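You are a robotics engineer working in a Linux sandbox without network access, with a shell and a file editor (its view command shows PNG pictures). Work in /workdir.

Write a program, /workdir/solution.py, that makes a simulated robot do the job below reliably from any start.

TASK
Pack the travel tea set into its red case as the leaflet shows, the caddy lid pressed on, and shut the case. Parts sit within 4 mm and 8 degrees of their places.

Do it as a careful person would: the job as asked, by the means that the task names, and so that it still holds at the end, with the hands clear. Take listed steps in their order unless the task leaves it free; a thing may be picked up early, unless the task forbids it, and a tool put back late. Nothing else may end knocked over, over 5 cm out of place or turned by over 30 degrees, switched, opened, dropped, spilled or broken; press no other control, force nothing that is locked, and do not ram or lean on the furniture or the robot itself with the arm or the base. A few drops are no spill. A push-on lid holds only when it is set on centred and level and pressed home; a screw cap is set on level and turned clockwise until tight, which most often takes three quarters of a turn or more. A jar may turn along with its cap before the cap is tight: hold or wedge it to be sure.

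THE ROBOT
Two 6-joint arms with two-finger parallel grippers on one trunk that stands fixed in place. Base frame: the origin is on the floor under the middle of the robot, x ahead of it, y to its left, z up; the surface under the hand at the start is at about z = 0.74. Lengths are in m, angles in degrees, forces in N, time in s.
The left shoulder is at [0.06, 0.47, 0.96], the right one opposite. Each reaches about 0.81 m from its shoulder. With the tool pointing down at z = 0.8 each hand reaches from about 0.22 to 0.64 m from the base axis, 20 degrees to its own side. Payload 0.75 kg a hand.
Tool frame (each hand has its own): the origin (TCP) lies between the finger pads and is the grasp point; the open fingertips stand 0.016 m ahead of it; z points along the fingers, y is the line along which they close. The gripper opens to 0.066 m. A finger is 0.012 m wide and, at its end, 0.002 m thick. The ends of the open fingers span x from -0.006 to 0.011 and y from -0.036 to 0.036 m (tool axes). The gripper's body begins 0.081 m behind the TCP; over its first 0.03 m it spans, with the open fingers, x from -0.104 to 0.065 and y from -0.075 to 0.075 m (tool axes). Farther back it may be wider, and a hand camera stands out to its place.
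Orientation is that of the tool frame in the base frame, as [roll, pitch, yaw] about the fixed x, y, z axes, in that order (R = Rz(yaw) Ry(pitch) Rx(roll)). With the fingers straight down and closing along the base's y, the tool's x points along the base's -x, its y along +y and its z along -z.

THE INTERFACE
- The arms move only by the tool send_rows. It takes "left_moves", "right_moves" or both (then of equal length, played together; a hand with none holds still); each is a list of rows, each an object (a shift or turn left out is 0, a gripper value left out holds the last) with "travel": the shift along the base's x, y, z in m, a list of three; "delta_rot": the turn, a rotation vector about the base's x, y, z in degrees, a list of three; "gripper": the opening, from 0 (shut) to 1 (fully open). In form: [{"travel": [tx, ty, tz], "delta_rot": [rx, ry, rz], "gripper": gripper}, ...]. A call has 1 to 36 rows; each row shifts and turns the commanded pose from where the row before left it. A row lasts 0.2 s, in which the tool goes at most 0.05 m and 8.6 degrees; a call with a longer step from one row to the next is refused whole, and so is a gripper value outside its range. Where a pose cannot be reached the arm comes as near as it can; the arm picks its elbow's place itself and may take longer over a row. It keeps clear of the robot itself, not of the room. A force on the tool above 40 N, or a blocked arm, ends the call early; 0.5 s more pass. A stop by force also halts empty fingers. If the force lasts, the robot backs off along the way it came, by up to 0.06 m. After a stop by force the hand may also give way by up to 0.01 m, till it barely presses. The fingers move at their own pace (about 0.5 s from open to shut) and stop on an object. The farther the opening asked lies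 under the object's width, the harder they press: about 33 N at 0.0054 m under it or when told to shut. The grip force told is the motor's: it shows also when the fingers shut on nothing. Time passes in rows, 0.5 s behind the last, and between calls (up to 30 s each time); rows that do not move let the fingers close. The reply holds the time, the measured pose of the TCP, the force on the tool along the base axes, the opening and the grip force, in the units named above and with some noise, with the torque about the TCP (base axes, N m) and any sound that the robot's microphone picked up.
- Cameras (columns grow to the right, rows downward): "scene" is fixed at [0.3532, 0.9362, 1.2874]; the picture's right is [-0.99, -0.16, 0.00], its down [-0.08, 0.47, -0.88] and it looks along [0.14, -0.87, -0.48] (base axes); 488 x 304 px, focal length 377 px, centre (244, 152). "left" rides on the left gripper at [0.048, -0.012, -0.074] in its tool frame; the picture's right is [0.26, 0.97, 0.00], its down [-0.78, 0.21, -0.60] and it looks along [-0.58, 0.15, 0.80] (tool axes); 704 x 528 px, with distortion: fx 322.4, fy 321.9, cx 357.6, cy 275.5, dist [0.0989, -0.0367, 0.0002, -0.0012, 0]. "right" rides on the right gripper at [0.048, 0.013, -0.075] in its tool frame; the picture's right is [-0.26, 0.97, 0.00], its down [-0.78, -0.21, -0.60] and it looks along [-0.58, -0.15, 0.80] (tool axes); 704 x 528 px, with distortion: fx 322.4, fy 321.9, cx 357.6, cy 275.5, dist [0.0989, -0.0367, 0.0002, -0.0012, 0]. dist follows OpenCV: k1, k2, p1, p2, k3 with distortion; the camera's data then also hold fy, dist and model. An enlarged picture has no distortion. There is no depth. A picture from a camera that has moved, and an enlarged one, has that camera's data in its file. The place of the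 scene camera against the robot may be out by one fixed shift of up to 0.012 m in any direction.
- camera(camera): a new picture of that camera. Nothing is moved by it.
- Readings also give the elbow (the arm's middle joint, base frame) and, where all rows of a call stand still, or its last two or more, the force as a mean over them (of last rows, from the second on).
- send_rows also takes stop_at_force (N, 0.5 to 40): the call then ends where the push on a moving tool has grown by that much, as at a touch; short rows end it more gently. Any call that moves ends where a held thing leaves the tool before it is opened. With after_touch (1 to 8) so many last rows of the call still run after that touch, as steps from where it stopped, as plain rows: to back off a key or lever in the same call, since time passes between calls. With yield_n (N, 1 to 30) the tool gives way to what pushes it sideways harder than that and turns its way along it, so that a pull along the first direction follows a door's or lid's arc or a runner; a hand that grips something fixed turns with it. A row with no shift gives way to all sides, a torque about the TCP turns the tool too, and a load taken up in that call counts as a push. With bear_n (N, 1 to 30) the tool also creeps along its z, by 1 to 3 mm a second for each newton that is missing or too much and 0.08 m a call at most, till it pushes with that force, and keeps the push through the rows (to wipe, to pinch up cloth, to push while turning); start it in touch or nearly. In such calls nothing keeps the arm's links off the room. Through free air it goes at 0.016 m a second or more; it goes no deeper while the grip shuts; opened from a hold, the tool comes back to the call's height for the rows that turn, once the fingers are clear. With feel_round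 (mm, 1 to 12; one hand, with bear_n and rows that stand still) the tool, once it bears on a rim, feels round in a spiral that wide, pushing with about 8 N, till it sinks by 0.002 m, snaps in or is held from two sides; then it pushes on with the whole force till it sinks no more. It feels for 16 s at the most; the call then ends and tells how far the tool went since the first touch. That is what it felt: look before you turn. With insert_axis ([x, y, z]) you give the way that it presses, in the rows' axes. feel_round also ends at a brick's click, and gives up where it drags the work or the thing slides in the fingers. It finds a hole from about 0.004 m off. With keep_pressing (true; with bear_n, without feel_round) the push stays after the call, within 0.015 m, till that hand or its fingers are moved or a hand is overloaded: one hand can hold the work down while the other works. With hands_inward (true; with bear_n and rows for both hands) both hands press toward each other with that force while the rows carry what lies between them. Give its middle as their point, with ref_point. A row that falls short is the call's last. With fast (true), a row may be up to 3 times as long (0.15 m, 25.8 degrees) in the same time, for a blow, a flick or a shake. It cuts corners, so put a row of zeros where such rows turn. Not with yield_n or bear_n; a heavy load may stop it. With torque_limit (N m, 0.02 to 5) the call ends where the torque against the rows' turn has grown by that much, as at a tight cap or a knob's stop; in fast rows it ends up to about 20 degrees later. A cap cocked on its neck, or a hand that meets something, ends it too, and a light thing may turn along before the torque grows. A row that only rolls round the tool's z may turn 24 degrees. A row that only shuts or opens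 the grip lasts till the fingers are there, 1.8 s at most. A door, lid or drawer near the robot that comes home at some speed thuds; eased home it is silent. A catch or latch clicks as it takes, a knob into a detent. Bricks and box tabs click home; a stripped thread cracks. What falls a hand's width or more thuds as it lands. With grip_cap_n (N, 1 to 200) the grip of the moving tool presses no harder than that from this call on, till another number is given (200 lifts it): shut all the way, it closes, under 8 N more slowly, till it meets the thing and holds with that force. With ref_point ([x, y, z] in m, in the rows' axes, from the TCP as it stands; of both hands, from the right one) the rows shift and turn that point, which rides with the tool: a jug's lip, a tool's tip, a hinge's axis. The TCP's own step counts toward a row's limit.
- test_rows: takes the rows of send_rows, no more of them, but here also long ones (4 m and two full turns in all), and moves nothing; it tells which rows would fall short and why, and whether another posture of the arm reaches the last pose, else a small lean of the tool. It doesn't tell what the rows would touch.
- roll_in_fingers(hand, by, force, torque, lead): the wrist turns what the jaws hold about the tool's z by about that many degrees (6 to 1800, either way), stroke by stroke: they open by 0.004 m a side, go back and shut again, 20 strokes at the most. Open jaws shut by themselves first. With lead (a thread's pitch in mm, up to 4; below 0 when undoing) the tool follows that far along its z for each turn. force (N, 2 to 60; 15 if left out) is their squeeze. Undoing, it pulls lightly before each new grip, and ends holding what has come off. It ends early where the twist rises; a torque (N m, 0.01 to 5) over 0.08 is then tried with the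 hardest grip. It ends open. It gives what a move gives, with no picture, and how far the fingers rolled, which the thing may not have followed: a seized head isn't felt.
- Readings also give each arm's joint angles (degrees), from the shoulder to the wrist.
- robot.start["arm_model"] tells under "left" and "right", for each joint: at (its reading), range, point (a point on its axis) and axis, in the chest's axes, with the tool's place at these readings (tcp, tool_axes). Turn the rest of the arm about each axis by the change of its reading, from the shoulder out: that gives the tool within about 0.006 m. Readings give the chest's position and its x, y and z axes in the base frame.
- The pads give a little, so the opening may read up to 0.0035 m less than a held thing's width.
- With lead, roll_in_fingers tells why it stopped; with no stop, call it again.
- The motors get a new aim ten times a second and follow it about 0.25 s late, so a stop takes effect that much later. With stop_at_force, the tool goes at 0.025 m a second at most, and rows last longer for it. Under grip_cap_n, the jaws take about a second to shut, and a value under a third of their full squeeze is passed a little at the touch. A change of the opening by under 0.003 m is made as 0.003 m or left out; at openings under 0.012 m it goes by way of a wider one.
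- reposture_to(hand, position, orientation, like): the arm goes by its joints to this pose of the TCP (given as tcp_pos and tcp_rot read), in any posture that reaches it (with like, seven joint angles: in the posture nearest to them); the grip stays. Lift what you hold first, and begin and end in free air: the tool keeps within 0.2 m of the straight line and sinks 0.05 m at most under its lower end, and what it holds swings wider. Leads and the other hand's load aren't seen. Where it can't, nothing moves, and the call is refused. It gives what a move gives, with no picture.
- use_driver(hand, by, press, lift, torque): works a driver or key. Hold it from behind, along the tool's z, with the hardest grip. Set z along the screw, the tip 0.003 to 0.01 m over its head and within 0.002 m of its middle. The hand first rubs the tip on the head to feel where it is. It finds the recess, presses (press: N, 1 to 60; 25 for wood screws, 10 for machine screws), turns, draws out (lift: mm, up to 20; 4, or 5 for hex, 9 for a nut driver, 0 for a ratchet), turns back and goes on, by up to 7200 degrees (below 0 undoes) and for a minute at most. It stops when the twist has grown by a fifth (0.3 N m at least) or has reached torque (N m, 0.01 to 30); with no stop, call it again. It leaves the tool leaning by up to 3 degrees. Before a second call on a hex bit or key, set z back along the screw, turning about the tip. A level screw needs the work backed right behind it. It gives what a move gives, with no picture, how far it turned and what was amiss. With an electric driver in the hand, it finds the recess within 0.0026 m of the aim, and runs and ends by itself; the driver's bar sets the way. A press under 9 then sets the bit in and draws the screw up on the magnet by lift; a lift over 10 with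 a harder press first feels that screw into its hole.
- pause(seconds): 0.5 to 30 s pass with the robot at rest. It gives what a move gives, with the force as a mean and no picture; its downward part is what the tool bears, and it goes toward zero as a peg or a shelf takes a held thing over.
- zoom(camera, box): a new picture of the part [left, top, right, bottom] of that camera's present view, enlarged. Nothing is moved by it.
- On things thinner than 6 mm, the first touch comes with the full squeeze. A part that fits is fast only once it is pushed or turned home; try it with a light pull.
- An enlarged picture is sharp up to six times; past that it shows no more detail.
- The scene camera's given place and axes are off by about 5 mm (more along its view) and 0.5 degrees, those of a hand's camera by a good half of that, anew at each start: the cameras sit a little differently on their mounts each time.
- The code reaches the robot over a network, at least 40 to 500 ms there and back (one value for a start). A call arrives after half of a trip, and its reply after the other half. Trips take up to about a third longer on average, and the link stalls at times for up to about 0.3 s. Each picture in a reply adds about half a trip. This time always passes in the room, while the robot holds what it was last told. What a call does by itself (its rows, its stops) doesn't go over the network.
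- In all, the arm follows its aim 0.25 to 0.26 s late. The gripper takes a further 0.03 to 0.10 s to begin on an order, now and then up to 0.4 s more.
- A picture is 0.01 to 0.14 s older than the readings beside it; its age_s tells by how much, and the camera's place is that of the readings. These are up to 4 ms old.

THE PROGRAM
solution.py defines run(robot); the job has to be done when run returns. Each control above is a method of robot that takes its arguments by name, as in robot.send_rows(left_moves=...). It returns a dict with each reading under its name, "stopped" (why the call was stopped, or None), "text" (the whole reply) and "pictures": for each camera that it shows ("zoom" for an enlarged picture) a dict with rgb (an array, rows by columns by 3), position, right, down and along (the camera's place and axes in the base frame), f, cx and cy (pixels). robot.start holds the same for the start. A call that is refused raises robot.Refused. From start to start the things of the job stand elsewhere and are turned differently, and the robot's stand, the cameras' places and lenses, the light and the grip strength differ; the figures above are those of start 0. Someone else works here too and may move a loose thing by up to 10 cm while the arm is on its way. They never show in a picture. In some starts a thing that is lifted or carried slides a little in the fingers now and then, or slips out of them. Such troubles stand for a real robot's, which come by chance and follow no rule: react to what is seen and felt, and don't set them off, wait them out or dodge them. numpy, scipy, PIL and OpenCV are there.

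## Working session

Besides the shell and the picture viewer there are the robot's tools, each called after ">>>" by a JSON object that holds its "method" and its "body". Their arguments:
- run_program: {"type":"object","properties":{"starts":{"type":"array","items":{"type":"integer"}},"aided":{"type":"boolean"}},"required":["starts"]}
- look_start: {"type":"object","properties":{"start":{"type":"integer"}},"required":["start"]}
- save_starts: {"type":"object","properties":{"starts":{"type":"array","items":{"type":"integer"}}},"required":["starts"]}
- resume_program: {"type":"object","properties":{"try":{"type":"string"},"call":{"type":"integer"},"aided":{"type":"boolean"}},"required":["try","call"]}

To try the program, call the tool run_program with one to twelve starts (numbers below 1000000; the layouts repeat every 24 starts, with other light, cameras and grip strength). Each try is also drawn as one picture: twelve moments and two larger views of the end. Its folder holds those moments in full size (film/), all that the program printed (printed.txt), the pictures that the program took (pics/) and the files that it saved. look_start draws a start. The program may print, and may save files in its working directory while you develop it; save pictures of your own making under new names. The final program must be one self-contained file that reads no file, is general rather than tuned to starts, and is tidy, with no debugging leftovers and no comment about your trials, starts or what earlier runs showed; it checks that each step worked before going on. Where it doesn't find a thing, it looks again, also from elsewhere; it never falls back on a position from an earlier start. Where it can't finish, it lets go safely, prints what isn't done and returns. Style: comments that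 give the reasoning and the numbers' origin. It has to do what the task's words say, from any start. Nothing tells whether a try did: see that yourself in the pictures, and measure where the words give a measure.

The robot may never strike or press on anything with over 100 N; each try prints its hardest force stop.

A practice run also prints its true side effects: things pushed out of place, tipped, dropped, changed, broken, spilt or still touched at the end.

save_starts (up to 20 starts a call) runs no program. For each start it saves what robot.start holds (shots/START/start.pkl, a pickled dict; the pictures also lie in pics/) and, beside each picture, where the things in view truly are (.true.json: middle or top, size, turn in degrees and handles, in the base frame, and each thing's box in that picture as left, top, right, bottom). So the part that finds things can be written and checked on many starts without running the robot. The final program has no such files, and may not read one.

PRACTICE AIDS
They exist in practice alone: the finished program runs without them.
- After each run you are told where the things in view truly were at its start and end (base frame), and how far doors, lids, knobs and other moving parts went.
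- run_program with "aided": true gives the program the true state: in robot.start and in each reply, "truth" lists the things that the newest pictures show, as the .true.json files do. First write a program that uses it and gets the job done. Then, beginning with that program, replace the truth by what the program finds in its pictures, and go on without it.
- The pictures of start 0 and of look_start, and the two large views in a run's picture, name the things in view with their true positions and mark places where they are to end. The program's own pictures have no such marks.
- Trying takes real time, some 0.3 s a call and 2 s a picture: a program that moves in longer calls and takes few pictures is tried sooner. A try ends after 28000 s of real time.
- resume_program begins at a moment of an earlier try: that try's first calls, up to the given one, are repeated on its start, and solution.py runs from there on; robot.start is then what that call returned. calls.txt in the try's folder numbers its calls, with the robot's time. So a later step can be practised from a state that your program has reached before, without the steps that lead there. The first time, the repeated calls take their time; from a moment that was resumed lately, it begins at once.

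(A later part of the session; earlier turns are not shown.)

```bash
cd /workdir && sed -n 1,255p src/60_scene.py
```

```text
# ---------------------------------------------------------------- the scene and moving in it

SKY = TABLE + 0.30                          # the open lid and the leaflet stay below this
LOW_THINGS = Solid.between(np.eye(4), (0.15, -0.9, TABLE), (1.1, 0.9, TABLE + 0.07))    # wherever the parts stand
TABLE_TOP = Solid.between(np.eye(4), (0, -1, 0), (2, 1, TABLE))
POLAR_STEP = np.array([2.4 * DEG, 0.02, 0.02, 4 * DEG, 4 * DEG, 4 * DEG])     # each moves the hand by about 2 cm
SIGHTING_NOISE = np.array([0.25 * MM] * 3 + [0.07 * DEG] * 3)   # mostly the readings' rounding


class Scene:
    """What is known of the things on the table, and how the arms get about among them."""

    def __init__(self, robot):
        self.robot = robot
        self.arms = [Arm(robot, 'right'), Arm(robot, 'left')]
        # The robot's own deck, and each arm's foot and waist on it.
        self.body = [Solid.between(np.eye(4), (-0.3, -0.6, TABLE), (0.176, 0.6, 0.838))] + [
            Solid.between(frame(arm.shoulder), (-radius, -radius, -0.13), (radius, radius, top), True)
            for arm in self.arms for radius, top in ((0.11, -0.1), (0.065, 0.05))]
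        self.case = None
        self.lid_angle = LID_OPEN
        self.parts = tea_set()
        # Until the table has been surveyed, all that might stand on it counts as being there,
        # and the hands keep within the width of the robot's own stand.
        self.fixtures = [Solid.between(np.eye(4), (0.15, -0.9, TABLE), (1.1, 0.9, SKY - 0.02))]
        self.table = Solid.between(np.eye(4), (0.2, -0.6, 0), (0.85, 0.6, 2))
        self.busy = self.arms[0]            # the arm that was last sent somewhere
        self.random = np.random.default_rng(0)

    def solids(self, without=()):
        solids = self.body + self.fixtures + walls_round(self.table)
        if self.case is not None:
            tray, *lid, handle = case_solids(self.case, self.lid_angle)
            for name, pieces in (('tray', [tray]), ('lid', lid), ('handle', [handle])):
                solids += pieces * (name not in without)
        for part in self.parts:
            if part.pose is not None and part not in without:
                solids += part.solids()
            elif part.pose is None and part.lost_at is not None and 'lost' not in without:
                size = 0.1 + part.radius
                solids.append(Solid.between(frame(part.lost_at), (-size, -size, 0), (size, size, part.height), True))
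        return solids

    def put_case(self, pose):
        """Notes a new pose of the case; what is packed goes along with it."""
        pose = upright(pose[:3, 3], yaw_of(pose))
        for part in self.parts:
            if part.packed:
                part.pose = pose @ inverse(self.case) @ part.pose
        self.case = pose

    @contextlib.contextmanager
    def supposing(self, case=None, lid_angle=None, gone=(), more=()):
        """For planning: the scene with the case or its lid elsewhere, some parts gone or more solids."""
        before = self.case, self.lid_angle, self.fixtures, [part.pose for part in self.parts]
        if case is not None:
            self.put_case(case)
        if lid_angle is not None:
            self.lid_angle = lid_angle
        self.fixtures = self.fixtures + list(more)
        for part in gone:
            part.pose = None
        try:
            yield
        finally:
            self.case, self.lid_angle, self.fixtures, poses = before
            for part, pose in zip(self.parts, poses):
                part.pose = pose

    def loose_parts(self):
        return [part for part in self.parts if part.pose is not None and not part.packed
                and all(part is not arm.held for arm in self.arms)]

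    # -- paths

    @staticmethod
    def polar(arm, tool):
        """A tool pose as heading, range and height from the shoulder, swing off plumb, and roll."""
        x, y, _ = tool[:3, 3] - arm.shoulder
        heading = np.arctan2(y, x)
        rotation = turn('z', -heading) @ tool[:3, :3] @ DOWN
        return np.r_[heading, np.hypot(x, y), tool[2, 3], Rotation.from_matrix(rotation).as_euler('YXZ')]

    @staticmethod
    def tools_at(arm, polars):
        heading, reach, z, pitch, lean, roll = polars.T
        place = np.c_[arm.shoulder[0] + reach * np.cos(heading), arm.shoulder[1] + reach * np.sin(heading), z]
        return frame(place, turn('z', heading) @ turn('y', pitch) @ turn('x', lean) @ turn('z', roll) @ DOWN)

    def sweep(self, arm, stations):
        """Tool poses through polar stations. Such a way stays in reach and never overwinds the wrist."""
        legs = [np.linspace(a, b, 2 * int(norm((b - a) / POLAR_STEP) / 2) + 3)[1:]
                for a, b in zip(stations, stations[1:]) if np.any(a != b)]
        return self.tools_at(arm, np.concatenate(legs))

    def low_way(self, arm, start, goal, lacks):
        """Stations for carrying: round other things rather than over them, as crockery breaks in a long fall.

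        It is the cheapest way through a lattice about the direct one. lacks tells how much room tool poses lack.
        """
        way, low = (goal - start) / POLAR_STEP, min(start[2], goal[2])
        aside = np.r_[-way[1], way[0], 0, 0, 0, 0] / (norm(way[:2]) + 1e-9)
        nodes = grid(np.linspace(0, 1, int(norm(way) / 0.7) + 2), span(7, 0.7),
                     np.arange(low, max(start[2], goal[2], low + 0.08) + 0.02, 0.01))
        stations = start + nodes[:, :2] @ [way, aside] * POLAR_STEP
        stations[:, 2] = nodes[:, 2]
        stations = np.r_[[start, goal], stations]
        tools = self.tools_at(arm, stations)
        brink = np.maximum(self.table.distance(tools[:, :3, 3]) + 0.08, 0)      # from there a part may roll off
        # Being 3 cm higher doubles the cost of a step. The 3 mm to spare are for the corners that steps cut.
        costs = 1 + ((stations[:, 2] - low + 2 * brink) / 0.03) ** 2 + np.clip(lacks(tools) / MM + 3, 0, 100) ** 2
        tree = cKDTree(stations / POLAR_STEP)
        steps = tree.sparse_distance_matrix(tree, 1.3, output_type='coo_matrix')
        onward, chosen = dijkstra(steps.multiply(costs), indices=1, return_predecessors=True)[1], [0]
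        while onward[chosen[-1]] > 1:
            chosen.append(onward[chosen[-1]])
        stations = stations[chosen + [1]]
        return [start, *(stations[:-2] + 2 * stations[1:-1] + stations[2:]) / 4, goal]

    @staticmethod
    def detours(start, goal):
        """Lists of stations from start to goal, the low and short ones first."""
        yield [start, goal]
        for z in np.arange(max(start[2], goal[2]), SKY + 0.12, 0.02):
            above = [np.r_[end[:2], z, end[3:]] for end in (start, goal)]
            yield [start, *above, goal]
            for reach in (0.5, 0.42, 0.34):
                if reach < max(start[1], goal[1]):
                    drawn_in = [np.r_[end[0], min(reach, end[1]), end[2:]] for end in above]
                    lifted = [np.r_[end[:2], min(z, end[2] + 0.08), end[3:]] for end in (start, goal)]
                    yield [start, lifted[0], *drawn_in, lifted[1], goal]

    def explore(self, start, goal, is_clear):
        """Stations from start to goal, or None: clear ways branch out at random from both, till two can be joined."""
        def nearest(ways, station):
            return ways[np.argmin(norm(([way[-1] for way in ways] - station) / POLAR_STEP))]

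        trees = [[start]], [[goal]]
        low = np.minimum(start, goal) - POLAR_STEP * (10, 10, 0, 8, 4, 12)
        high = np.maximum(start, goal) + POLAR_STEP * (10, 3, 15, 8, 4, 12)
        for k in range(3000):
            target = self.random.uniform(low, high)
            way = nearest(trees[k % 2], target)
            way = way + [way[-1] + (target - way[-1]) * 3 / norm((target - way[-1]) / POLAR_STEP)]
            if is_clear(way[-2:]):
                trees[k % 2].append(way)
                rest = nearest(trees[1 - k % 2], way[-1])
                if is_clear([way[-1], rest[-1]]):
                    stations = rest + way[::-1] if k % 2 else way + rest[::-1]
                    for i in range(len(stations) - 2, 0, -1):       # needless corners are cut
                        if is_clear(stations[i - 1:i + 2:2]):
                            del stations[i]
                    note('explored', k, len(stations))  #DEV
                    return stations
        return None

    def route(self, arm, tool, opening):
        """The lowest way to a tool pose that keeps clear of everything."""
        solids = self.solids(without=[arm.held]) + [TABLE_TOP]
        ends = np.array([arm.tool, tool])
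        at_ends = arm.clearance(ends, solids, opening, loaded=True)
        least_leeway = min(0.0, *arm.leeway(ends)) - 0.3 * DEG

        def lacks(tools):
            """The moving arm strays by about 1 cm; less room than 18 mm will do only where an end has less."""
            from_ends = norm(tools[:, None, :3, 3] - ends[:, :3, 3])
            wanted = np.minimum(18 * MM, (at_ends - MM + 0.1 * from_ends).min(1))
            wanted[arm.leeway(tools) < least_leeway] = np.inf
            return wanted - arm.clearance(tools, solids, opening, loaded=True)

        def lack(stations):
            tools = self.sweep(arm, stations)
            flips = np.abs(np.diff(arm.joints_for(tools), axis=0)).max() > 1
            return np.inf if flips else lacks(tools).max()

        start, goal = (self.polar(arm, end) for end in ends)
        if arm.held:
            stations = self.low_way(arm, start, goal, lacks)
            note('low way', len(stations), lack(stations) / MM)  #DEV
            if lack(stations) < 3 * MM:
                return self.sweep(arm, stations)[1::2]
        best = (8 * MM, None)
        for stations in self.detours(start, goal):
            best = min(best, (lack(stations), stations), key=lambda way: way[0])
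            if best[0] <= 0:
                break
        else:
            stations = self.explore(start, goal, lambda way: lack(way) < best[0] / 2) or best[1]
        if stations is None:
            raise Trouble(f'the {arm.side} arm has no clear way')
        return self.sweep(arm, stations)[1::2]

    def travel(self, arm, tool, opening=None):
        """Moves a hand through free air, the other arm first out of its way."""
        for other in self.arms:
            if other is not arm and self.in_the_way(other, arm, tool):
                self.park(other)
        self.busy = arm
        arm.follow(self.route(arm, tool, max(arm.opening, opening or 0)), opening, 0.6 if arm.held else 1.0)
        arm.reckon()

    @staticmethod
    def in_the_way(other, arm, tool):
        """Hands are 0.12 m in radius; the idle one keeps twice that and more to its own side."""
        furthest = max(other.outward * tool[1, 3], other.outward * arm.tool[1, 3])
        return other.outward * other.tool[1, 3] < min(furthest + 0.32, 0.45)

    def park(self, arm):
        """Draws the hand back to before its own shoulder."""
        tools = frame(grid((arm.shoulder[0] + 0.24,), (arm.shoulder[1],), (TABLE + 0.18, SKY + 0.04)), DOWN)
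        low_is_free = arm.clearance(tools, self.solids(), arm.opening)[0] > 0.03
        self.busy = arm
        arm.follow(self.route(arm, tools[0 if low_is_free else 1], arm.opening))

    # -- choosing where to look from

    def viewpoints(self, arm, targets, distances, count=500):
        """Random reachable and free tool poses from which the camera points at one of the targets."""
        uniform = self.random.uniform
        targets = targets[self.random.integers(len(targets), size=count)]
        heading = np.arctan2(*(targets - arm.shoulder).T[1::-1]) + uniform(-110, 110, count) * DEG
        rotations = tool_rotation(heading, uniform(-30, 35, count) * DEG, uniform(-30, 30, count) * DEG)
        # The picture is free of the fingers above its middle.
        sight = carry(inverse(arm.tool) @ arm.eye, uniform(*distances, (count, 1)) * [0, -0.28, 0.96])
        tools = frame(targets - (rotations @ sight[..., None])[..., 0], rotations)
        tools = tools[(arm.leeway(tools) > 4 * DEG) & (tools[:, 2, 3] > TABLE + 0.06) & (tools[:, 0, 3] > 0.2)]
        return tools[arm.clearance(tools, self.solids(without=[arm.held]), FULL_OPEN, loaded=True) > 30 * MM]

    def sight_of(self, arm, tools, points):
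        """For each tool pose and point, 0 if it is hidden, else the sine of the view's steepness."""
        eyes = tools @ inverse(arm.tool) @ arm.eye
        free = arm.lens.free_of(finger_bodies(arm))
        free = cv2.erode(free, np.ones((25, 25), np.uint8), borderValue=0)
        seen = sample(free, arm.lens.pixels(carry(inverse(eyes), points))) > 0
        if self.case is not None:
            lid = Solid.between(lid_pose(self.case, self.lid_angle), (-CASE_HALF[0], -2 * CASE_HALF[1], 0),
                                (CASE_HALF[0], 0, LID_DEPTH))
            seen &= ~lid.hides(eyes[:, None, :3, 3], points)
        rays = eyes[:, None, :3, 3] - points
        return seen * rays[..., 2] / norm(rays)

    def tour(self, arm, tools):
        """Visits the tool poses, always the nearest next, and yields a view from each."""
        tools = list(tools)
        while tools:
            ways = [np.abs(arm.joints_for(tool) - arm.joints).max() for tool in tools]
            try:
                self.travel(arm, tools.pop(int(np.argmin(ways))), None if arm.held else FULL_OPEN)
            except Trouble as trouble:
                print('A view is left out:', trouble)
                continue
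            view = View(arm)
            yield view.mask(case_solids(self.case, self.lid_angle)[1:] + (arm.held.solids() if arm.held else []))
```

```bash
cd /workdir && sed -n 120,396p src/90_packing.py
```

```text
        part = arm.held
        # A bar's length is hard to judge. So the end by the camera goes in first, a little short, and
        # slides up to the slot's end, aiming that far beyond it; the slot's sides then guide the rest.
        ahead = np.array([part.is_bar * np.sign(arm.hold[0, 0]), 0, 0])
        first = arm.hold @ frame(part.radius * ahead)
        entry = seat @ frame((part.radius - 3.5 * MM) * ahead, turn('y', 4 * DEG * ahead[0]))
        inside, onward = entry[:3, 3] + (part.depth - 3 * MM) * UP, seat[:3, :3] @ ahead
        # Only a little way up: should the stopper have caught after all, the caddy stays in its hole.
        above = shifted(entry @ inverse(first), (part.depth + 8 * MM) * UP)
        arm.settle(above, 3 * MM)
        arm.creep(first[:3, 3], inside + 5.5 * MM * UP, 3 * MM, 20 * MM)
        if arm.creep(first[:3, 3], inside, 1.5 * MM, 7 * MM) < 1.5 * MM:
            if part.is_bar:
                arm.creep(first[:3, 3], inside + (4.5 * MM + beyond) * onward, 2 * MM, 7 * MM, onward)
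            gripped = carry(inverse(arm.hold), PAD[None]) * np.abs(ahead)
            left = arm.creep(carry(arm.hold, gripped)[0], carry(seat, gripped + beyond * ahead)[0],
                             3 * MM, (3 if part.is_tight else 9) * MM)
            if part.is_tight or left < 0.6 * part.depth:    # what is tight goes no deeper by itself
                return True
        arm.glide(above)
        return False

    def work_in(self, arm, spin):
        """Aims and inserts until the held part is in its seat. Tells whether it got there."""
        part = arm.held
        for attempt in range(5 if part.is_bar else 10):     # each miss swings a bar further in the fingers
            self.take_aim(arm)
            # If it keeps landing on the rim, the aim itself may be off: it is then varied, along a spiral.
            varied = turn('z', 2.4 * attempt) @ (0.15 * MM * max(attempt - 1, 0), 0, 0)
            seat = shifted(part.seat(self.case) @ spin, varied)
            tools = shifted(seat @ inverse(arm.hold), np.outer((0, part.depth + 8 * MM), UP))
            note('  leeway', arm.leeway(tools).min() / DEG)  #DEV
            if arm.leeway(tools).min() < -8 * DEG:          # it has swung so far that the hand can't follow
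                break
            if self.insert(arm, seat, (1 + 0.7 * attempt) * MM):
                return True
        return False

    def seat(self, arm):
        part = arm.held
        spin = self.carry_over(arm, part.seat(self.case), part.depth + HOVER)
        if not self.work_in(arm, spin):
            self.put_down(arm)
            raise Trouble(f'the {part.name} does not go into its seat')
        view = self.let_go(arm)
        self.see_case(view)
        part.pose = part.seat(self.case) @ spin
        if not part.period:
            self.see_part([view], part)
        if part.period or not (part.is_tight or self.sits_well(part)):
            self.see_from_above(part, view)

    def misfit(self, part):
        """How far a part is off its seat, as a share of the 4 mm allowed, or of 6 of the 8 degrees."""
        off = inverse(part.seat(self.case)) @ part.pose
        aside = carry(off, part.height / 2 * UP[None])[0, :2]
        proud = np.max(part.corners(off)[:, 2]) - np.max(part.corners(np.eye(4))[:, 2])
        twist = wrap(yaw_of(off), part.period) if part.period else 0
        return max(norm([*aside, proud]) / (4 * MM), norm([tilt_of(off), twist, part.roll]) / (6 * DEG))

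    def sits_well(self, part):
        return part.is_home or (not part.snaps and self.misfit(part) < 1)

    def press(self, places, without):
        """Presses on one of the places with shut fingers, harder and harder until something snaps in.

        Returns how far above the place the fingertips were in the end.
        """
        arm, tool, tip = self.plan_push(places, without)
        place = carry(tool, tip[None])[0]
        self.travel(arm, shifted(tool, HOVER * UP), 0)
        arm.settle(shifted(tool, HOVER / 2 * UP), 3 * MM)
        arm.touch_down(tip, place)
        touching, height = arm.joints, (arm.place_of(tip) - place)[2]
        for push in np.arange(6, FIRM + 1, 4):
            if self.heard_catch():
                break
            try:
                arm.bear_down(touching, push)
            except Trouble:
                if push < 30:
                    raise
                break                       # with the friction that it reads, the robot's own limit is reached
            height = (arm.place_of(tip) - place)[2]
            note('  push', push, arm.force, (arm.place_of(tip) - place) / MM)  #DEV
        arm.relax()
        arm.glide(shifted(tool, HOVER * UP))
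        arm.set_fingers(0.03)               # so that the camera sees between them
        return height

    def heard_catch(self):
        return any(sound in arm.heard for arm in self.arms for sound in ('snap', 'click'))

    def listen_afresh(self):
        for arm in self.arms:
            arm.heard = ''

    def press_home(self, part):
        top = carry(part.pose, part.height * UP[None])
        proud = top[0, 2] + self.press(top, [part]) - part.seat(self.case)[2, 3] - part.height
        part.is_home = self.heard_catch()
        view = View(self.busy)
        self.see_case(view)
        self.see_part([view], part)
        if not part.snaps:                  # on the caddy's rim, the stopper would be felt 7 mm proud
            part.is_home = abs(proud) < 3 * MM and self.misfit(part) < 1.6
        note('pressed', proud / MM, self.misfit(part))  #DEV

    def bring(self, part, arm, grip, stopover):
        note('plan', part.name, arm.side, **self.noted)  #DEV
        try:
            self.take(arm, part, grip)
            self.listen_afresh()
            if stopover is not None:
                self.set_aside(arm, stopover)
            elif isinstance(part, Toppled):
                self.stand_up(arm)
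            else:
                self.seat(arm)
        except Trouble:
            part.failed.append((arm, grip))
            raise

    def move(self, part, keep_off=None):
        """Brings a part to its seat or a step nearer to it; with keep_off, out of the way of these solids."""
        for _ in range(4):
            try:
                plan = self.plan(part, keep_off)
            except Trouble:
                if keep_off or self.can_pack(part):
                    self.bring(*self.plan_clearing(part, keep_off))
                else:
                    self.place_case()
            else:
                return self.bring(part, *plan)
        raise Trouble(f'the {part.name} stays hemmed in')

    def uncover(self, part):
        """Sets aside what sits on a part that has to be packed anew."""
        for other in self.parts[::-1]:
            if part in self.supports(other, other.pose):
                other.packed = False
                self.move(other, case_solids(self.case))

    def pack(self, part):
        presses = 0
        for _ in range(6):
            if self.sits_well(part) and (presses or part.is_home or not part.is_tight):
                part.pose = upright((*part.pose[:2, 3], part.seat(self.case)[2, 3]), yaw_of(part.pose))
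                part.packed = True
                return
            if part.is_tight and self.misfit(part) < 2.8 and presses < 3:
                self.press_home(part)
                presses += 1
            else:
                self.uncover(part)
                self.move(part)
                presses = 0
        raise Trouble(f'the {part.name} does not come to sit in its place')

    def sort_cups(self):
        """The cups are alike, so each is to go to the hole on its own side."""
        cups = [part for part in self.loose_parts() if part.kind == 'cup']
        poses = sorted((cup.pose for cup in cups), key=lambda pose: (inverse(self.case) @ pose)[0, 3])
        for cup, pose in zip(cups, poses):
            cup.pose = pose

    def inspect(self):
        """Looks for packed parts that are out of place, by what shows: the top of each stack, and the spouts."""
        packed = [part for part in self.parts if part.packed]
        if not packed:
            return
        tops = {part.stack: part for part in packed}.values()
        points = np.concatenate([carry(part.pose, part.outline[::12, 0]) for part in tops])
        views = self.anchored(self.scan(self.nearest_first(points.mean(0))[0], points, 3, (0.18, 0.3)))
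        if not views:
            raise Trouble('the packed case cannot be seen')
        for part in packed:
            if part in tops:
                self.see_part(views, part)
            if part.spout is not None:
                seen = [self.hide(view, part.spout, part.pose, [part]).trace(part.spout, part.pose)[2]
                        for view in views]
                if np.sum(seen) > len(part.spout) / 2:
                    part.pose = turned_to_spout(views, part, part.pose)
            if part in tops or part.spout is not None:
                part.packed = self.sits_well(part)
            note('inspected', part.name, self.misfit(part), part.packed)  #DEV

    def pack_all(self):
        """Packs the parts in their order. The case is looked over after any trouble, and at the end."""
        for _ in range(2 * len(self.parts)):
            unpacked = [part.standing for part in self.parts if not part.packed]
            if not unpacked:
                return
            troubles = self.insist(self.pack, unpacked[0])
            if troubles or len(unpacked) == 1:
                self.insist(self.inspect)
        raise Trouble('the parts do not stay in their places')

    # -- the case

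    def stroke(self, path):
        """Pinches the foam and slides the case some way along a path. Returns the rest of the path."""
        arm, grip, width, steps = self.plan_stroke(path)
        self.travel(arm, shifted(self.case @ grip, 0.04 * UP), opening_for(width))
        view = View(arm)
        self.see_case(view)
        self.review(view)
        arm.settle(shifted(self.case @ grip, 0.02 * UP), 3 * MM)
        self.reach_down(arm, self.case @ grip)
        arm.set_fingers(width - 10 * MM)
        note('pinch', arm.opening / MM, width / MM)  #DEV
        hold, trim = inverse(arm.tool) @ self.case, arm.trim
        try:
            for case in path[:steps]:
                arm.follow(shifted(case @ inverse(hold), MM * UP), pace=0.3)
                # The trim makes up for the case's drag, but must not build up against the table.
                arm.trim = trim + 0.8 * (arm.trim - trim)
                note('  slid', as_six(inverse(case) @ arm.tool @ hold) / ([MM] * 3 + [DEG] * 3), arm.force, arm.opening / MM)  #DEV
        finally:
            arm.trim, case = trim, arm.tool @ hold
            self.put_case(upright((*case[:2, 3], FOAM_TOP), yaw_of(case)))
        arm.relax()
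        arm.set_fingers(opening_for(width))
        arm.settle(shifted(arm.tool, 0.04 * UP), 6 * MM)
        self.find_case_again()
        return path[steps:]

    def place_case(self):
        """Slides the case to where the hands can work in it, unless they can as it stands."""
        for _ in range(3):
            if not self.under_way and self.is_workable():
                return
            self.under_way = False
            goal, swing, parts = self.plan_case()
            path = self.slide_to(goal, swing)
            # What the tray and the open lid sweep over, with 2 cm to spare.
            swept = [Solid.between(case, (-0.18, -0.135, -0.03), (0.18, 0.23, 0.03)) for case in path[::-3]]
            for part in parts:
                self.move(part, swept + case_solids(goal))
            self.under_way = True
            while len(path):
                path = self.stroke(path)
            self.under_way = False

    def lower_lid(self):
        """Leads the lid down by its handle, held so lightly that the bar turns in the fingers."""
        cost, arm, rows = self.plan_lid()
        if not np.isfinite(cost):
            raise Trouble('neither hand can reach the handle')
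        note('lid', arm.side, cost, rows[::4].ravel() / DEG)  #DEV
        tools = np.concatenate([self.handle_grips(row[0], row[None, 1:]) for row in rows])
        back = frame((0, 0, -0.03))
        self.travel(arm, tools[0] @ back, 24 * MM)
        arm.settle(tools[0], 2 * MM)
        arm.send([arm.aim] * 6, 0, grip_cap_n=8)
        for tool, angle in zip(tools[1:], rows[1:, 0]):
            if not 3 * MM < arm.opening < 15 * MM:          # the bar is 10 mm thick, and the pads give
                raise Trouble('the handle is not in the fingers')
            arm.follow(tool, pace=0.3 if angle > 10 * DEG else 0.1, free=False)
            self.lid_angle = angle
            note('  lid', angle / DEG, (arm.place_of(PAD) - carry(tool, PAD[None])[0]) / MM, arm.force, arm.opening / MM)  #DEV
        arm.relax()
        arm.set_fingers(20 * MM, grip_cap_n=200)
        arm.glide(arm.tool @ back)

    def shut(self):
        if self.lid_angle > 4 * DEG:
            self.listen_afresh()
            self.lower_lid()
        near_front = grid(span(60, 30) * MM, (-85 * MM,), (HINGE[2] + LID_DEPTH,))
        height = self.press(carry(self.case, near_front), ['lid'])
        note('shut', self.heard_catch(), height / MM)  #DEV
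        if not self.heard_catch() and height > 3 * MM:
            raise Trouble('the lid does not go down')
```

View /workdir/runs/047_start130/film.png

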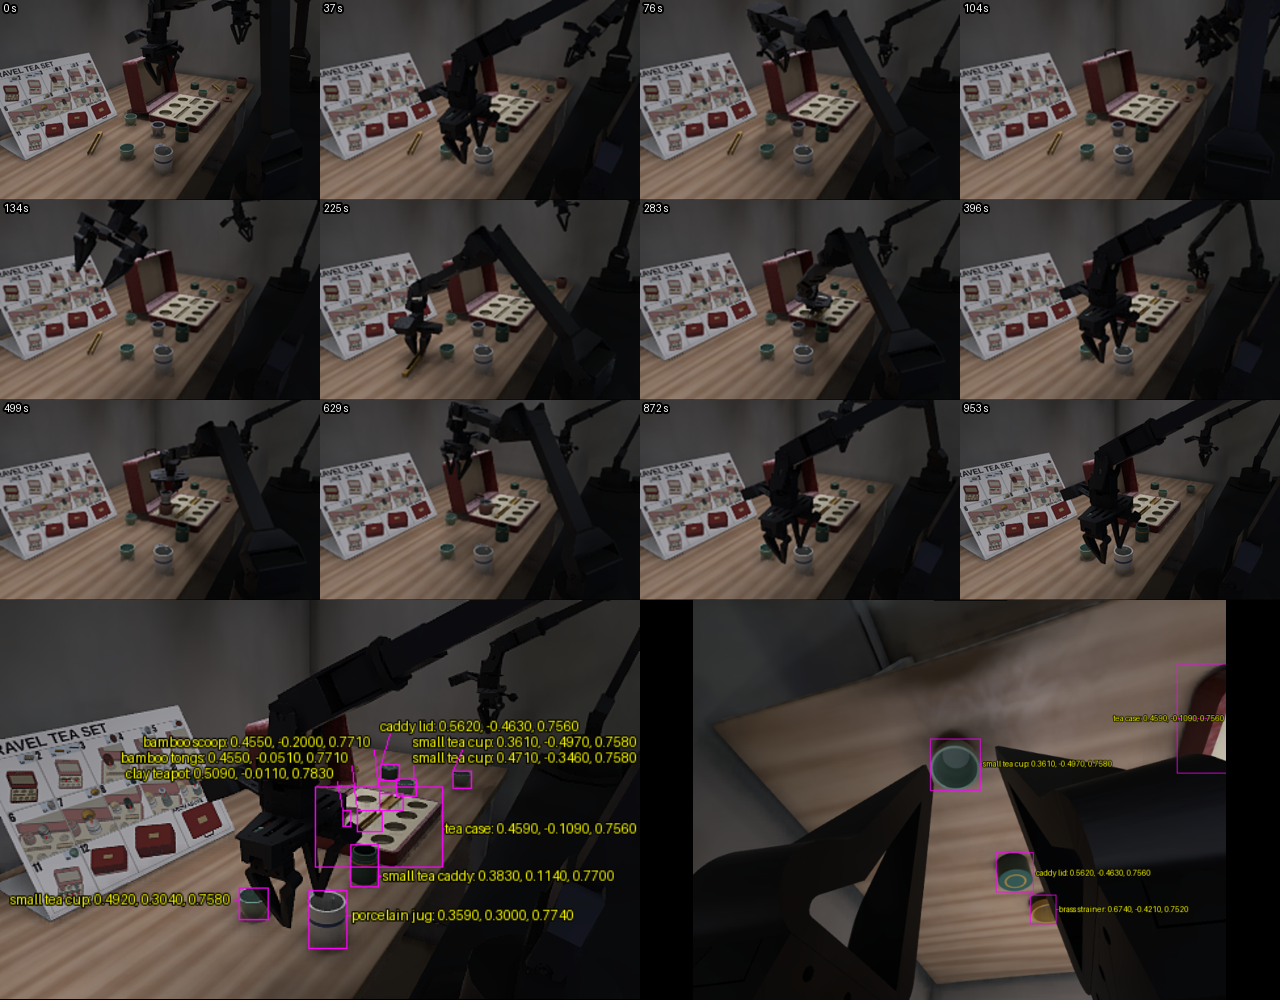

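```bash
cd /workdir && wc -l runs/047_start130/calls.txt && tail -5 runs/047_start130/calls.txt && cat src/20_things.py
```

```text
481 runs/047_start130/calls.txt
477 943.2 s camera
478 944.4 s send_rows
479 946.8 s send_rows
480 951.2 s send_rows
481 952.9 s send_rows

# ---------------------------------------------------------------- the tea set
# All sizes were measured in enlarged pictures. The case's frame lies in the middle of the
# foam's top, x to the right as the leaflet draws it and y toward the hinge.

FOAM_TOP = TABLE + 30 * MM
FOAM_HALF = np.array([150, 105]) * MM
CASE_HALF = np.array([158, 113]) * MM
HINGE = np.array([0, 114, 2]) * MM
LID_DEPTH = 82 * MM
LID_OPEN = 102 * DEG
HANDLE = np.array([0, -253, 27]) * MM       # the middle of its bar, from the hinge, lid shut

# Round holes as x, y, radius; slots as x, y, half length, half width.
HOLES = {name: np.array(size) * MM for name, size in {
    'teapot': (-98, 57.7, 28.25), 'jug': (-6, 57.7, 27.5), 'caddy': (84, 57.7, 25.7),
    'cup 1': (-108, -64.5, 24), 'cup 2': (-36, -64.5, 24),
    'cup 3': (36, -64.5, 24), 'cup 4': (108, -64.5, 24)}.items()}
HOLE_DEPTH = 16 * MM
SLOTS = {name: np.array(size) * MM for name, size in {
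    'tongs': (-58, -4.4, 71.1, 9.05), 'scoop': (90, -4.4, 43.6, 15.05)}.items()}


def foam_outline():
    """The foam's edges, each run so that the bright foam lies to its right."""
    border = rectangle((0, 0), FOAM_HALF, 0, 12 * MM, 12 * MM)
    border[:, 1] *= -1
    return np.concatenate([circle(hole[2], 0, hole[:2], count=32) for hole in HOLES.values()]
                          + [rectangle(slot[:2], slot[2:4], 0, 6 * MM, 2 * MM) for slot in SLOTS.values()]
                          + [border])


FOAM_OUTLINE = foam_outline()


def lid_pose(case, angle):
    return case @ frame(HINGE, turn('x', -angle))


def lid_outline():
    """The twelve edges of the lid, each facing the way of either side that it bounds."""
    half = np.r_[CASE_HALF, LID_DEPTH / 2]
    middle, axes = np.array([0, -HINGE[1], half[2]]), np.diag(half)
    return np.concatenate([line(middle + one * axes[i] + other * axes[j] - axes[3 - i - j],
                                middle + one * axes[i] + other * axes[j] + axes[3 - i - j], 12 * MM, one * axes[i])
                           for i in range(3) for j in range(3) if i != j for one in (-1, 1) for other in (-1, 1)])


def case_solids(case, angle=LID_OPEN):
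    """The tray, then the hollow lid: four walls, its padded top and the handle."""
    x, y, wall, pad = CASE_HALF[0], -2 * CASE_HALF[1] - MM, 8 * MM, 58 * MM
    pieces = [((-x, y, 0), (wall - x, 0, LID_DEPTH)), ((x - wall, y, 0), (x, 0, LID_DEPTH)),
              ((-x, y, 0), (x, y + wall, LID_DEPTH)), ((-x, -wall, 0), (x, 0, LID_DEPTH)),
              ((-x, y, pad), (x, 0, LID_DEPTH)),
              (HANDLE - np.array([46, 5, 5]) * MM, HANDLE + np.array([46, 27, 5]) * MM)]
    tray = Solid.between(case, (*-CASE_HALF, TABLE - FOAM_TOP), (*CASE_HALF, HINGE[2]))
    return [tray] + [Solid.between(lid_pose(case, angle), *piece) for piece in pieces]


# Each part's hue: the logarithms of red and of blue over green, with the foam taken as white.
HUES = {'tongs': (0.13, -0.2), 'scoop': (0.15, -0.3), 'teapot': (0.34, 0), 'basket': (-0.04, 0.16),
        'teapot lid': (0.27, 0.05), 'jug': (-0.02, 0.1), 'strainer': (0.18, -0.39), 'caddy': (-0.24, 0.02),
        'stopper': (-0.03, 0.17), 'caddy lid': (-0.19, -0.01), 'cup': (-0.23, 0.02)}

# The leaflet, an A3 sheet, leans back from its frame's x axis: half its width, its upper edge's y and z.
LEAFLET = np.array([210, 139, 263]) * MM


def leaflet_solid(pose):
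    """The sheet with 1 cm to spare, and the room behind it."""
    sheet = pose @ frame((0, 0, 0), turn('x', np.arctan2(LEAFLET[2], LEAFLET[1])))
    half_width = LEAFLET[0] + 0.01
    return Solid.between(sheet, (-half_width, -0.01, -0.15), (half_width, norm(LEAFLET[1:]) + 0.01, 0.005))


class Part:
    """A part of the set. Its frame lies in the middle of its foot, turned like the case's once packed.

    Sizes are given in mm. shape lists stacked cylinders as (radius, top), or one bar as (half
    length, half width, top). rings lists circles as (radius, z) or (radius, z, overhang). grip
    is the fingertips' height and the width there. The part goes on the one below, or in the foam,
    with its foot at the height rise; it is then sunk into that by depth, with that much play.
    """

    def __init__(self, name, shape, rings, grip, depth, play, below=None, rise=None, extra=()):
        self.name, self.kind, self.below = name, name.rstrip(' 1234'), below
        self.stack = below.stack if below else name
        self.shape = np.array(shape) * MM
        self.is_bar = self.shape.shape[1] == 3
        self.radius, self.half_width, self.height = self.shape[:, [0, -2, -1]].max(0)
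        self.grip_z, self.width = np.array(grip) * MM
        self.depth, self.play = depth * MM, play * MM
        self.rims = [np.array(ring) * MM for ring in rings if len(ring) == 2]
        self.outline = np.concatenate([circle(ring[0] * MM, ring[1] * MM, (0, 0), *ring[2:]) for ring in rings]
                                      + list(extra))
        self.spout = None                   # its outline, if there is one
        self.walls = []                     # where it is a true cylinder: radius, from z, to z
        self.period = 0.0                   # the least turn that leaves it looking the same
        self.offset = frame((0, 0, rise * MM) if below else (*{**HOLES, **SLOTS}[name][:2], -self.depth))
        self.is_tight = False               # whether it has to be pressed home
        self.snaps = False                  # whether that can be heard
        self.pose = None                    # None while it isn't known
        self.roll = 0.0                     # how far a bar has rolled from that pose
        self.lost_at = None                 # where it was last, if it has gone from there
        self.failed = []                    # the arms and grips with which it has come to trouble
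        self.packed = self.is_home = False
        self.standing, self.toppled = self, None        # the same part upright, and on its side if it can lie so

    def seen_at(self, pose):
        """Notes a pose. Fingers that shut on a rolled bar set it straight, so its roll is kept apart."""
        self.roll = self.is_bar * np.arctan2(pose[2, 1], pose[2, 2])
        middle = self.height / 2 * UP
        self.pose, self.lost_at = pose @ frame(middle, turn('x', -self.roll)) @ frame(-middle), None

    def solids(self, pose=None):
        pose = self.pose if pose is None else pose
        feet = np.r_[0, self.shape[:-1, -1]]
        solids = [Solid.between(pose, (-size[0], -size[-2], foot), (size[0], size[-2], size[-1]), not self.is_bar)
                  for size, foot in zip(self.shape, feet)]
        if self.spout is not None:
            solids.append(Solid.between(pose, self.spout[:, 0].min(0), self.spout[:, 0].max(0)))
        return solids

    def edges(self, sunk=False):
        """Its outline with the spout; sunk leaves out what its seat covers."""
        outline = self.outline if self.spout is None else np.r_[self.outline, self.spout]
        return outline[outline[:, 0, 2] >= sunk * self.depth]

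    def flanks(self, eye):
        """The sides of its walls, from a place in its frame. Seen side on, little else tells how far off it is."""
        bearing, far = np.arctan2(eye[1], eye[0]), norm(eye[:2])
        return [moved(line((radius, 0, low), (radius, 0, high), 2 * MM, (0, -side, 0)),
                      upright((0, 0, 0), bearing + side * np.arccos(radius / far)))
                for radius, low, high in self.walls if far > 2 * radius for side in (-1, 1)]

    def corners(self, pose):
        return np.concatenate([solid.corners() for solid in self.solids(pose)])

    def seat(self, case):
        """Where it belongs: on the part below as that was last seen, else as the leaflet has it."""
        if self.below is None:
            return case @ self.offset
        return (self.below.pose if self.below.packed else self.below.seat(case)) @ self.offset


class Toppled(Part):
    """A round part on its side, its top toward +x. It rests on the edge of its foot, and its axis slopes up."""

    def __init__(self, part, foot_radius, slope):
        vars(self).update(vars(part))
        # The standing part's frame in this one. A spout rolls to the underside.
        self.rest = (frame((-part.height / 2, 0, 0), turn('y', np.pi / 2 - slope))
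                     @ upright((-foot_radius, 0, 0), np.pi / 2))
        ends = [circle(*part.rims[0], overhang=0), circle(foot_radius, 0) * [[1], [1], [-1]]]
        ends += [circle(foot_radius, 0, overhang=slope)] * int(part.outline[:, 0, 2].min() > 2 * MM)
        self.outline = moved(np.concatenate([part.outline] + ends), self.rest)
        self.radius = self.half_width = np.hypot(part.radius, part.height / 2)
        self.height = self.outline[:, 0, 2].max()
        self.shape = np.array([(self.radius, self.height)])
        self.grip_x, _, self.grip_z = carry(self.rest, part.grip_z * UP[None])[0] - MM * UP
        self.spout, self.walls, self.period, self.is_tight = None, [], 2 * np.pi, False


def spout_outline(reach, z, slope, length, end_radius, root_radius):
    """A spout toward -y: its end face and its sides, which stand out from the pot only from above or behind."""
    end = frame((0, -reach * MM, z * MM), turn('x', (90 - slope) * DEG))
    sides = [line(*carry(end, np.array([(side * end_radius, 0, 0), (side * root_radius, 0, -length)]) * MM),
                  1.5 * MM, end[:3, 1]) for side in (-1, 1)]
    return np.concatenate([moved(circle(end_radius * MM, 0, count=24), end)] + sides)


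def edge(start, end, facing=UP, step=4):
    return line(np.array(start) * MM, np.array(end) * MM, step * MM, facing)


def tongs_outline():
    """Two arms, 3 mm thick and 16 mm tall, joined by a block at the -x end. Its edges are rounded off."""
    end, outer, inner, top, foot = 69.8, 7.85, 5.15, 15.4, 0.6
    edges = [edge((x, -inner, top), (x, inner, top), step=1) for x in (-end, -50)]
    edges.append(edge((-end, -inner, foot), (-end, inner, foot), (-1, 0, -0.05), 1))
    for side in (-1, 1):
        outward = (0, side, -0.1)
        edges += [edge((-end, side * outer, top), (end, side * outer, top)),
                  edge((-50, side * inner, top), (end, side * inner, top)),
                  edge((-end, side * outer, foot), (end, side * outer, foot), outward),
                  edge((end, side * 6, top), (end, side * 7, top), step=0.2)]
        edges += [edge((x, side * outer, 2), (x, side * outer, 14), outward, 2) for x in (-end, end)]
    return edges


def scoop_outline():
    """Half a pipe with a 3 mm wall, open upward."""
    edges = [edge((-42.5, y, 16), (42.5, y, 16)) for y in (-14, -11, 11, 14)]
    for end in (-1, 1):
        face = frame(np.array([end * 42.5, 0, 14]) * MM, turn('y', end * np.pi / 2))
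        inner, outer = (moved(circle(radius * MM, 0, count=28), face) for radius in (11, 14))
        inner[:, 2] = UP
        edges += [ring[ring[:, 0, 2] < 15 * MM] for ring in (inner, outer)]
    return edges


def tea_set():
    """The parts, in the leaflet's order."""
    tongs = Part('tongs', [(70, 8, 16)], [], (8, 16), 7, 1.0, extra=tongs_outline())
    scoop = Part('scoop', [(42.5, 14, 16)], [], (8, 28), 7, 1.0, extra=scoop_outline())
    teapot = Part('teapot', [(27, 16), (30, 57)], [(27.2, 57.2), (23.6, 57.2), (25.3, 0, 0.25)], (35, 60), 16, 3)
    basket = Part('basket', [(22, 35), (27, 45)], [(27, 45), (20.5, 45), (27, 35.7, 0), (19.8, 1.3, 0.25)],
                  (38, 54), 35, 3, teapot, 22)
    pot_lid = Part('teapot lid', [(26, 10), (8.5, 23.5)], [(26, 10), (8.5, 23.1), (25.9, 7.3, 0), (18.4, 0.4, 1.1)],
                   (14, 17), 7, 1.4, basket, 38)
    jug = Part('jug', [(28, 66)], [(28, 66), (25, 66), (28.1, 46, 0), (28.1, 40, 0), (25, 0, 0.1)], (50, 56), 16, 2)
    strainer = Part('strainer', [(22, 14), (29, 24)], [(29, 24), (26, 24), (29, 14, 0)], (16, 58), 14, 5, jug, 52)
    caddy = Part('caddy', [(25, 48), (21.5, 60)],
                 [(21.6, 59.9), (19.6, 60), (25, 47.6, 0), (25.3, 43.1, 0), (25.3, 39.9, 0), (25, 0, 0)],
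                 (35, 50), 16, 0.7)
    stopper = Part('stopper', [(21.5, 9), (7, 21)], [(21.5, 9), (6, 21), (7, 9, 0), (21.2, 6.7, 0), (18.5, 0.6, 0.5)],
                   (13, 14), 7, 0.6, caddy, 53)
    caddy_lid = Part('caddy lid', [(25, 32)], [(25.2, 30.7), (16, 32), (13, 32), (25.2, 0, 0)],
                     (20, 50), 12, 0.4, caddy, 48)
    cups = [Part(f'cup {k}', [(22, 14), (25, 36)], [(25, 36), (22.5, 36)], (24, 48), 16, 5)
            for k in (1, 2, 3, 4)]
    teapot.spout = spout_outline(39.3, 56.3, 66, 12, 3.9, 5)
    jug.spout = spout_outline(34.1, 63.9, 55, 7, 4.4, 5.6)
    caddy.walls = np.array([(25.1, 1, 39), (22.4, 50, 59)]) * MM
    tongs.period = teapot.period = jug.period = 2 * np.pi
    scoop.period = np.pi
    stopper.is_tight = caddy_lid.is_tight = caddy_lid.snaps = True
    for part, foot_radius, slope in [(teapot, 25.3, 10), (basket, 19.8, 12), (jug, 25, 5), (caddy, 25, 0),
                                     (caddy_lid, 25.2, 0)] + [(cup, 19, 12) for cup in cups]:
        part.toppled = Toppled(part, foot_radius * MM, slope * DEG)
    return [tongs, scoop, teapot, basket, pot_lid, jug, strainer, caddy, stopper, caddy_lid, *cups]
```

```bash
cd /workdir && cat dev/devhead.py dev/build.py; ls runs/04[3-6]_start115 runs/041* 2>/dev/null | head -40; find runs -name "*.pkl" | head; nproc; free -g | head -2
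```

```text
# ---- DEV ----
import pickle, time
LOG=[];NOTES=[]
def fmt(v):
    if isinstance(v,(np.ndarray,list,tuple)) and len(v) and not isinstance(v[0],str): return np.array2string(np.asarray(v,float),precision=2,suppress_small=True,separator=',',max_line_width=300).replace(' ','')
    return f'{v:.2f}' if isinstance(v,(float,np.floating)) else str(v)
def note(*a,**k):
    s=f'[{len(LOG)}] '+' '.join(map(fmt,a))+' '+' '.join(f'{n}={fmt(v)}' for n,v in k.items());NOTES.append(s)
    if globals().get('ECHO'):_print(s)
_print=print
def print(*a,**k):
    note("PRINT",*a)
    if not str(a[0]).startswith(('Trouble','A view')):_print(str(a[0])[:60])
class Recorder:
    def __init__(s,r): s._r=r;s.start=r.start;s.Refused=r.Refused
    def __getattr__(s,n):
        def call(**k):
            o=getattr(s._r,n)(**k);e=dict(o);e['pictures']={c:{a:b for a,b in p.items() if a!='rgb'} for c,p in o['pictures'].items()}
            LOG.append((n,k,e))
            if o['stopped']:note('STOPPED',o['stopped'])
            for line in o['text'].split('\n'):
                if 'sound' in line or 'heard' in line:note('SOUND',line)
            return o
        return call
def truth_of(name):
    for n,k,o in LOG[::-1]:
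        if o['pictures']: return [t for t in o.get('truth',[]) if t['name'].endswith(name)]
    return []
def dev_run(f,robot):
    t0=time.time();c0=time.process_time()
    try: f(Recorder(robot))
    finally:
        note('real',time.time()-t0,'cpu',time.process_time()-c0)
        st=dict(robot.start);st['pictures']={c:{a:b for a,b in p.items() if a!='rgb'} for c,p in st['pictures'].items()}
        pickle.dump((st,LOG,globals().get('KEEP')),open('log.pkl','wb'));open('notes.txt','w').write('\n'.join(NOTES)+'\n')
KEEP={'snap':{},'fits':[]};SC=[]
def state_of(sc):
    ix=lambda p:None if p is None else sc.parts.index(p)
    return pickle.loads(pickle.dumps(dict(case=sc.case,lid=sc.lid_angle,table=vars(sc.table),fixtures=[vars(f) for f in sc.fixtures],
      parts=[{k:v for k,v in vars(p).items() if k in('pose','packed','offset','name')} for p in sc.parts],
      arms=[{**{k:v for k,v in vars(a).items() if k not in('robot','lens')},'held':ix(a.held)} for a in sc.arms])))
def restore(sc,st):
    sc.case,sc.lid_angle=st['case'],st['lid'];sc.table=Solid(**st['table']);sc.fixtures=[Solid(**f) for f in st['fixtures']]
    for p,d in zip(sc.parts,st['parts']):p.pose,p.packed=d['pose'],d['packed']
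    for a,d in zip(sc.arms,st['arms']):vars(a).update(d);a.held=None if d['held'] is None else sc.parts[d['held']]
_si=Scene.__init__
def _sinit(s,robot): _si(s,robot);SC[:]=[s]
Scene.__init__=_sinit
_vi=View.__init__
def _vinit(s,arm):
    _vi(s,arm);s.call=len(LOG)-1
    if LOG:KEEP['snap'][s.call]=state_of(SC[0])
View.__init__=_vinit
def mark(label): KEEP['snap'][label]=state_of(SC[0]);KEEP.setdefault('marks',{})[label]=len(LOG);note('=====',label,'t',next((o['clock'] for n,k,o in LOG[::-1] if 'clock' in o),0))
def shown(label,view,outline,fit,six):
    KEEP['fits'].append((view.call,label,outline[:,0].astype('f4')[view.trace(outline,fit.pose)[2]],fit.pose,fit.hits,fit.share))
    note('  see',label,f'{fit.hits}/{fit.seen}',np.round(six/([MM]*3+[DEG]*3),1))
def resumed(cls,robot,folder,label):
    st,_,keep=pickle.load(open(f'/workdir/runs/{folder}/log.pkl','rb'))
    for p in st['pictures'].values():p['rgb']=np.zeros((528,704,3))
    now=robot.start;robot.start=robot._r.start=st;sc=cls(robot);restore(sc,keep['snap'][label])
    return sc
TRACE=[]
def trace():
    note('    low',len(TRACE),' '.join('%.1f,%.1f,%.1f'%tuple(-o/MM) for o in TRACE[-7:]));KEEP.setdefault('low',[]).append((len(LOG),np.array(TRACE)));TRACE.clear()
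#!/usr/bin/env python3
# build.py [final | experiment-file]
import glob,sys
src=''.join(open(f).read() for f in sorted(glob.glob('/workdir/src/[0-9]*.py')))
if sys.argv[1:]==['final']:
    src=''.join(l for l in src.splitlines(True) if '#DEV' not in l).rstrip()+'\n'
else:
    src+=open('/workdir/dev/devhead.py').read()
    open('/workdir/dev/lib.py','w').write(src)
    if sys.argv[1:]:src+=open(sys.argv[1]).read()
    src+='\n_run=run\ndef run(robot): dev_run(_run,robot)\n'
open('/workdir/solution.py','w').write(src);compile(src,'solution.py','exec');print(len(src.splitlines()),'lines')
runs/041_start102:
calls.txt
film.png
printed.txt
solution.py

runs/041_start103:
calls.txt
film.png
printed.txt
solution.py

runs/041_start104:
calls.txt
film.png
printed.txt
solution.py

runs/041_start105:
calls.txt
film.png
printed.txt
solution.py

runs/041_start106:
calls.txt
film.png
printed.txt
solution.py

runs/041_start107:
calls.txt
film.png
printed.txt
solution.py

runs/041_start108:
calls.txt
film.png
printed.txt
runs/022_start4/log.pkl
runs/037_start65/log.pkl
runs/022_start3/log.pkl
runs/026_start31/log.pkl
runs/037_start63/log.pkl
runs/023_start0/log.pkl
runs/027_start43/log.pkl
runs/044_start115/log.pkl
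runs/043_start115/log.pkl
runs/036_start78/log.pkl
2
               total        used        free      shared  buff/cache   available
Mem:               3           0           3           0           0           3
```

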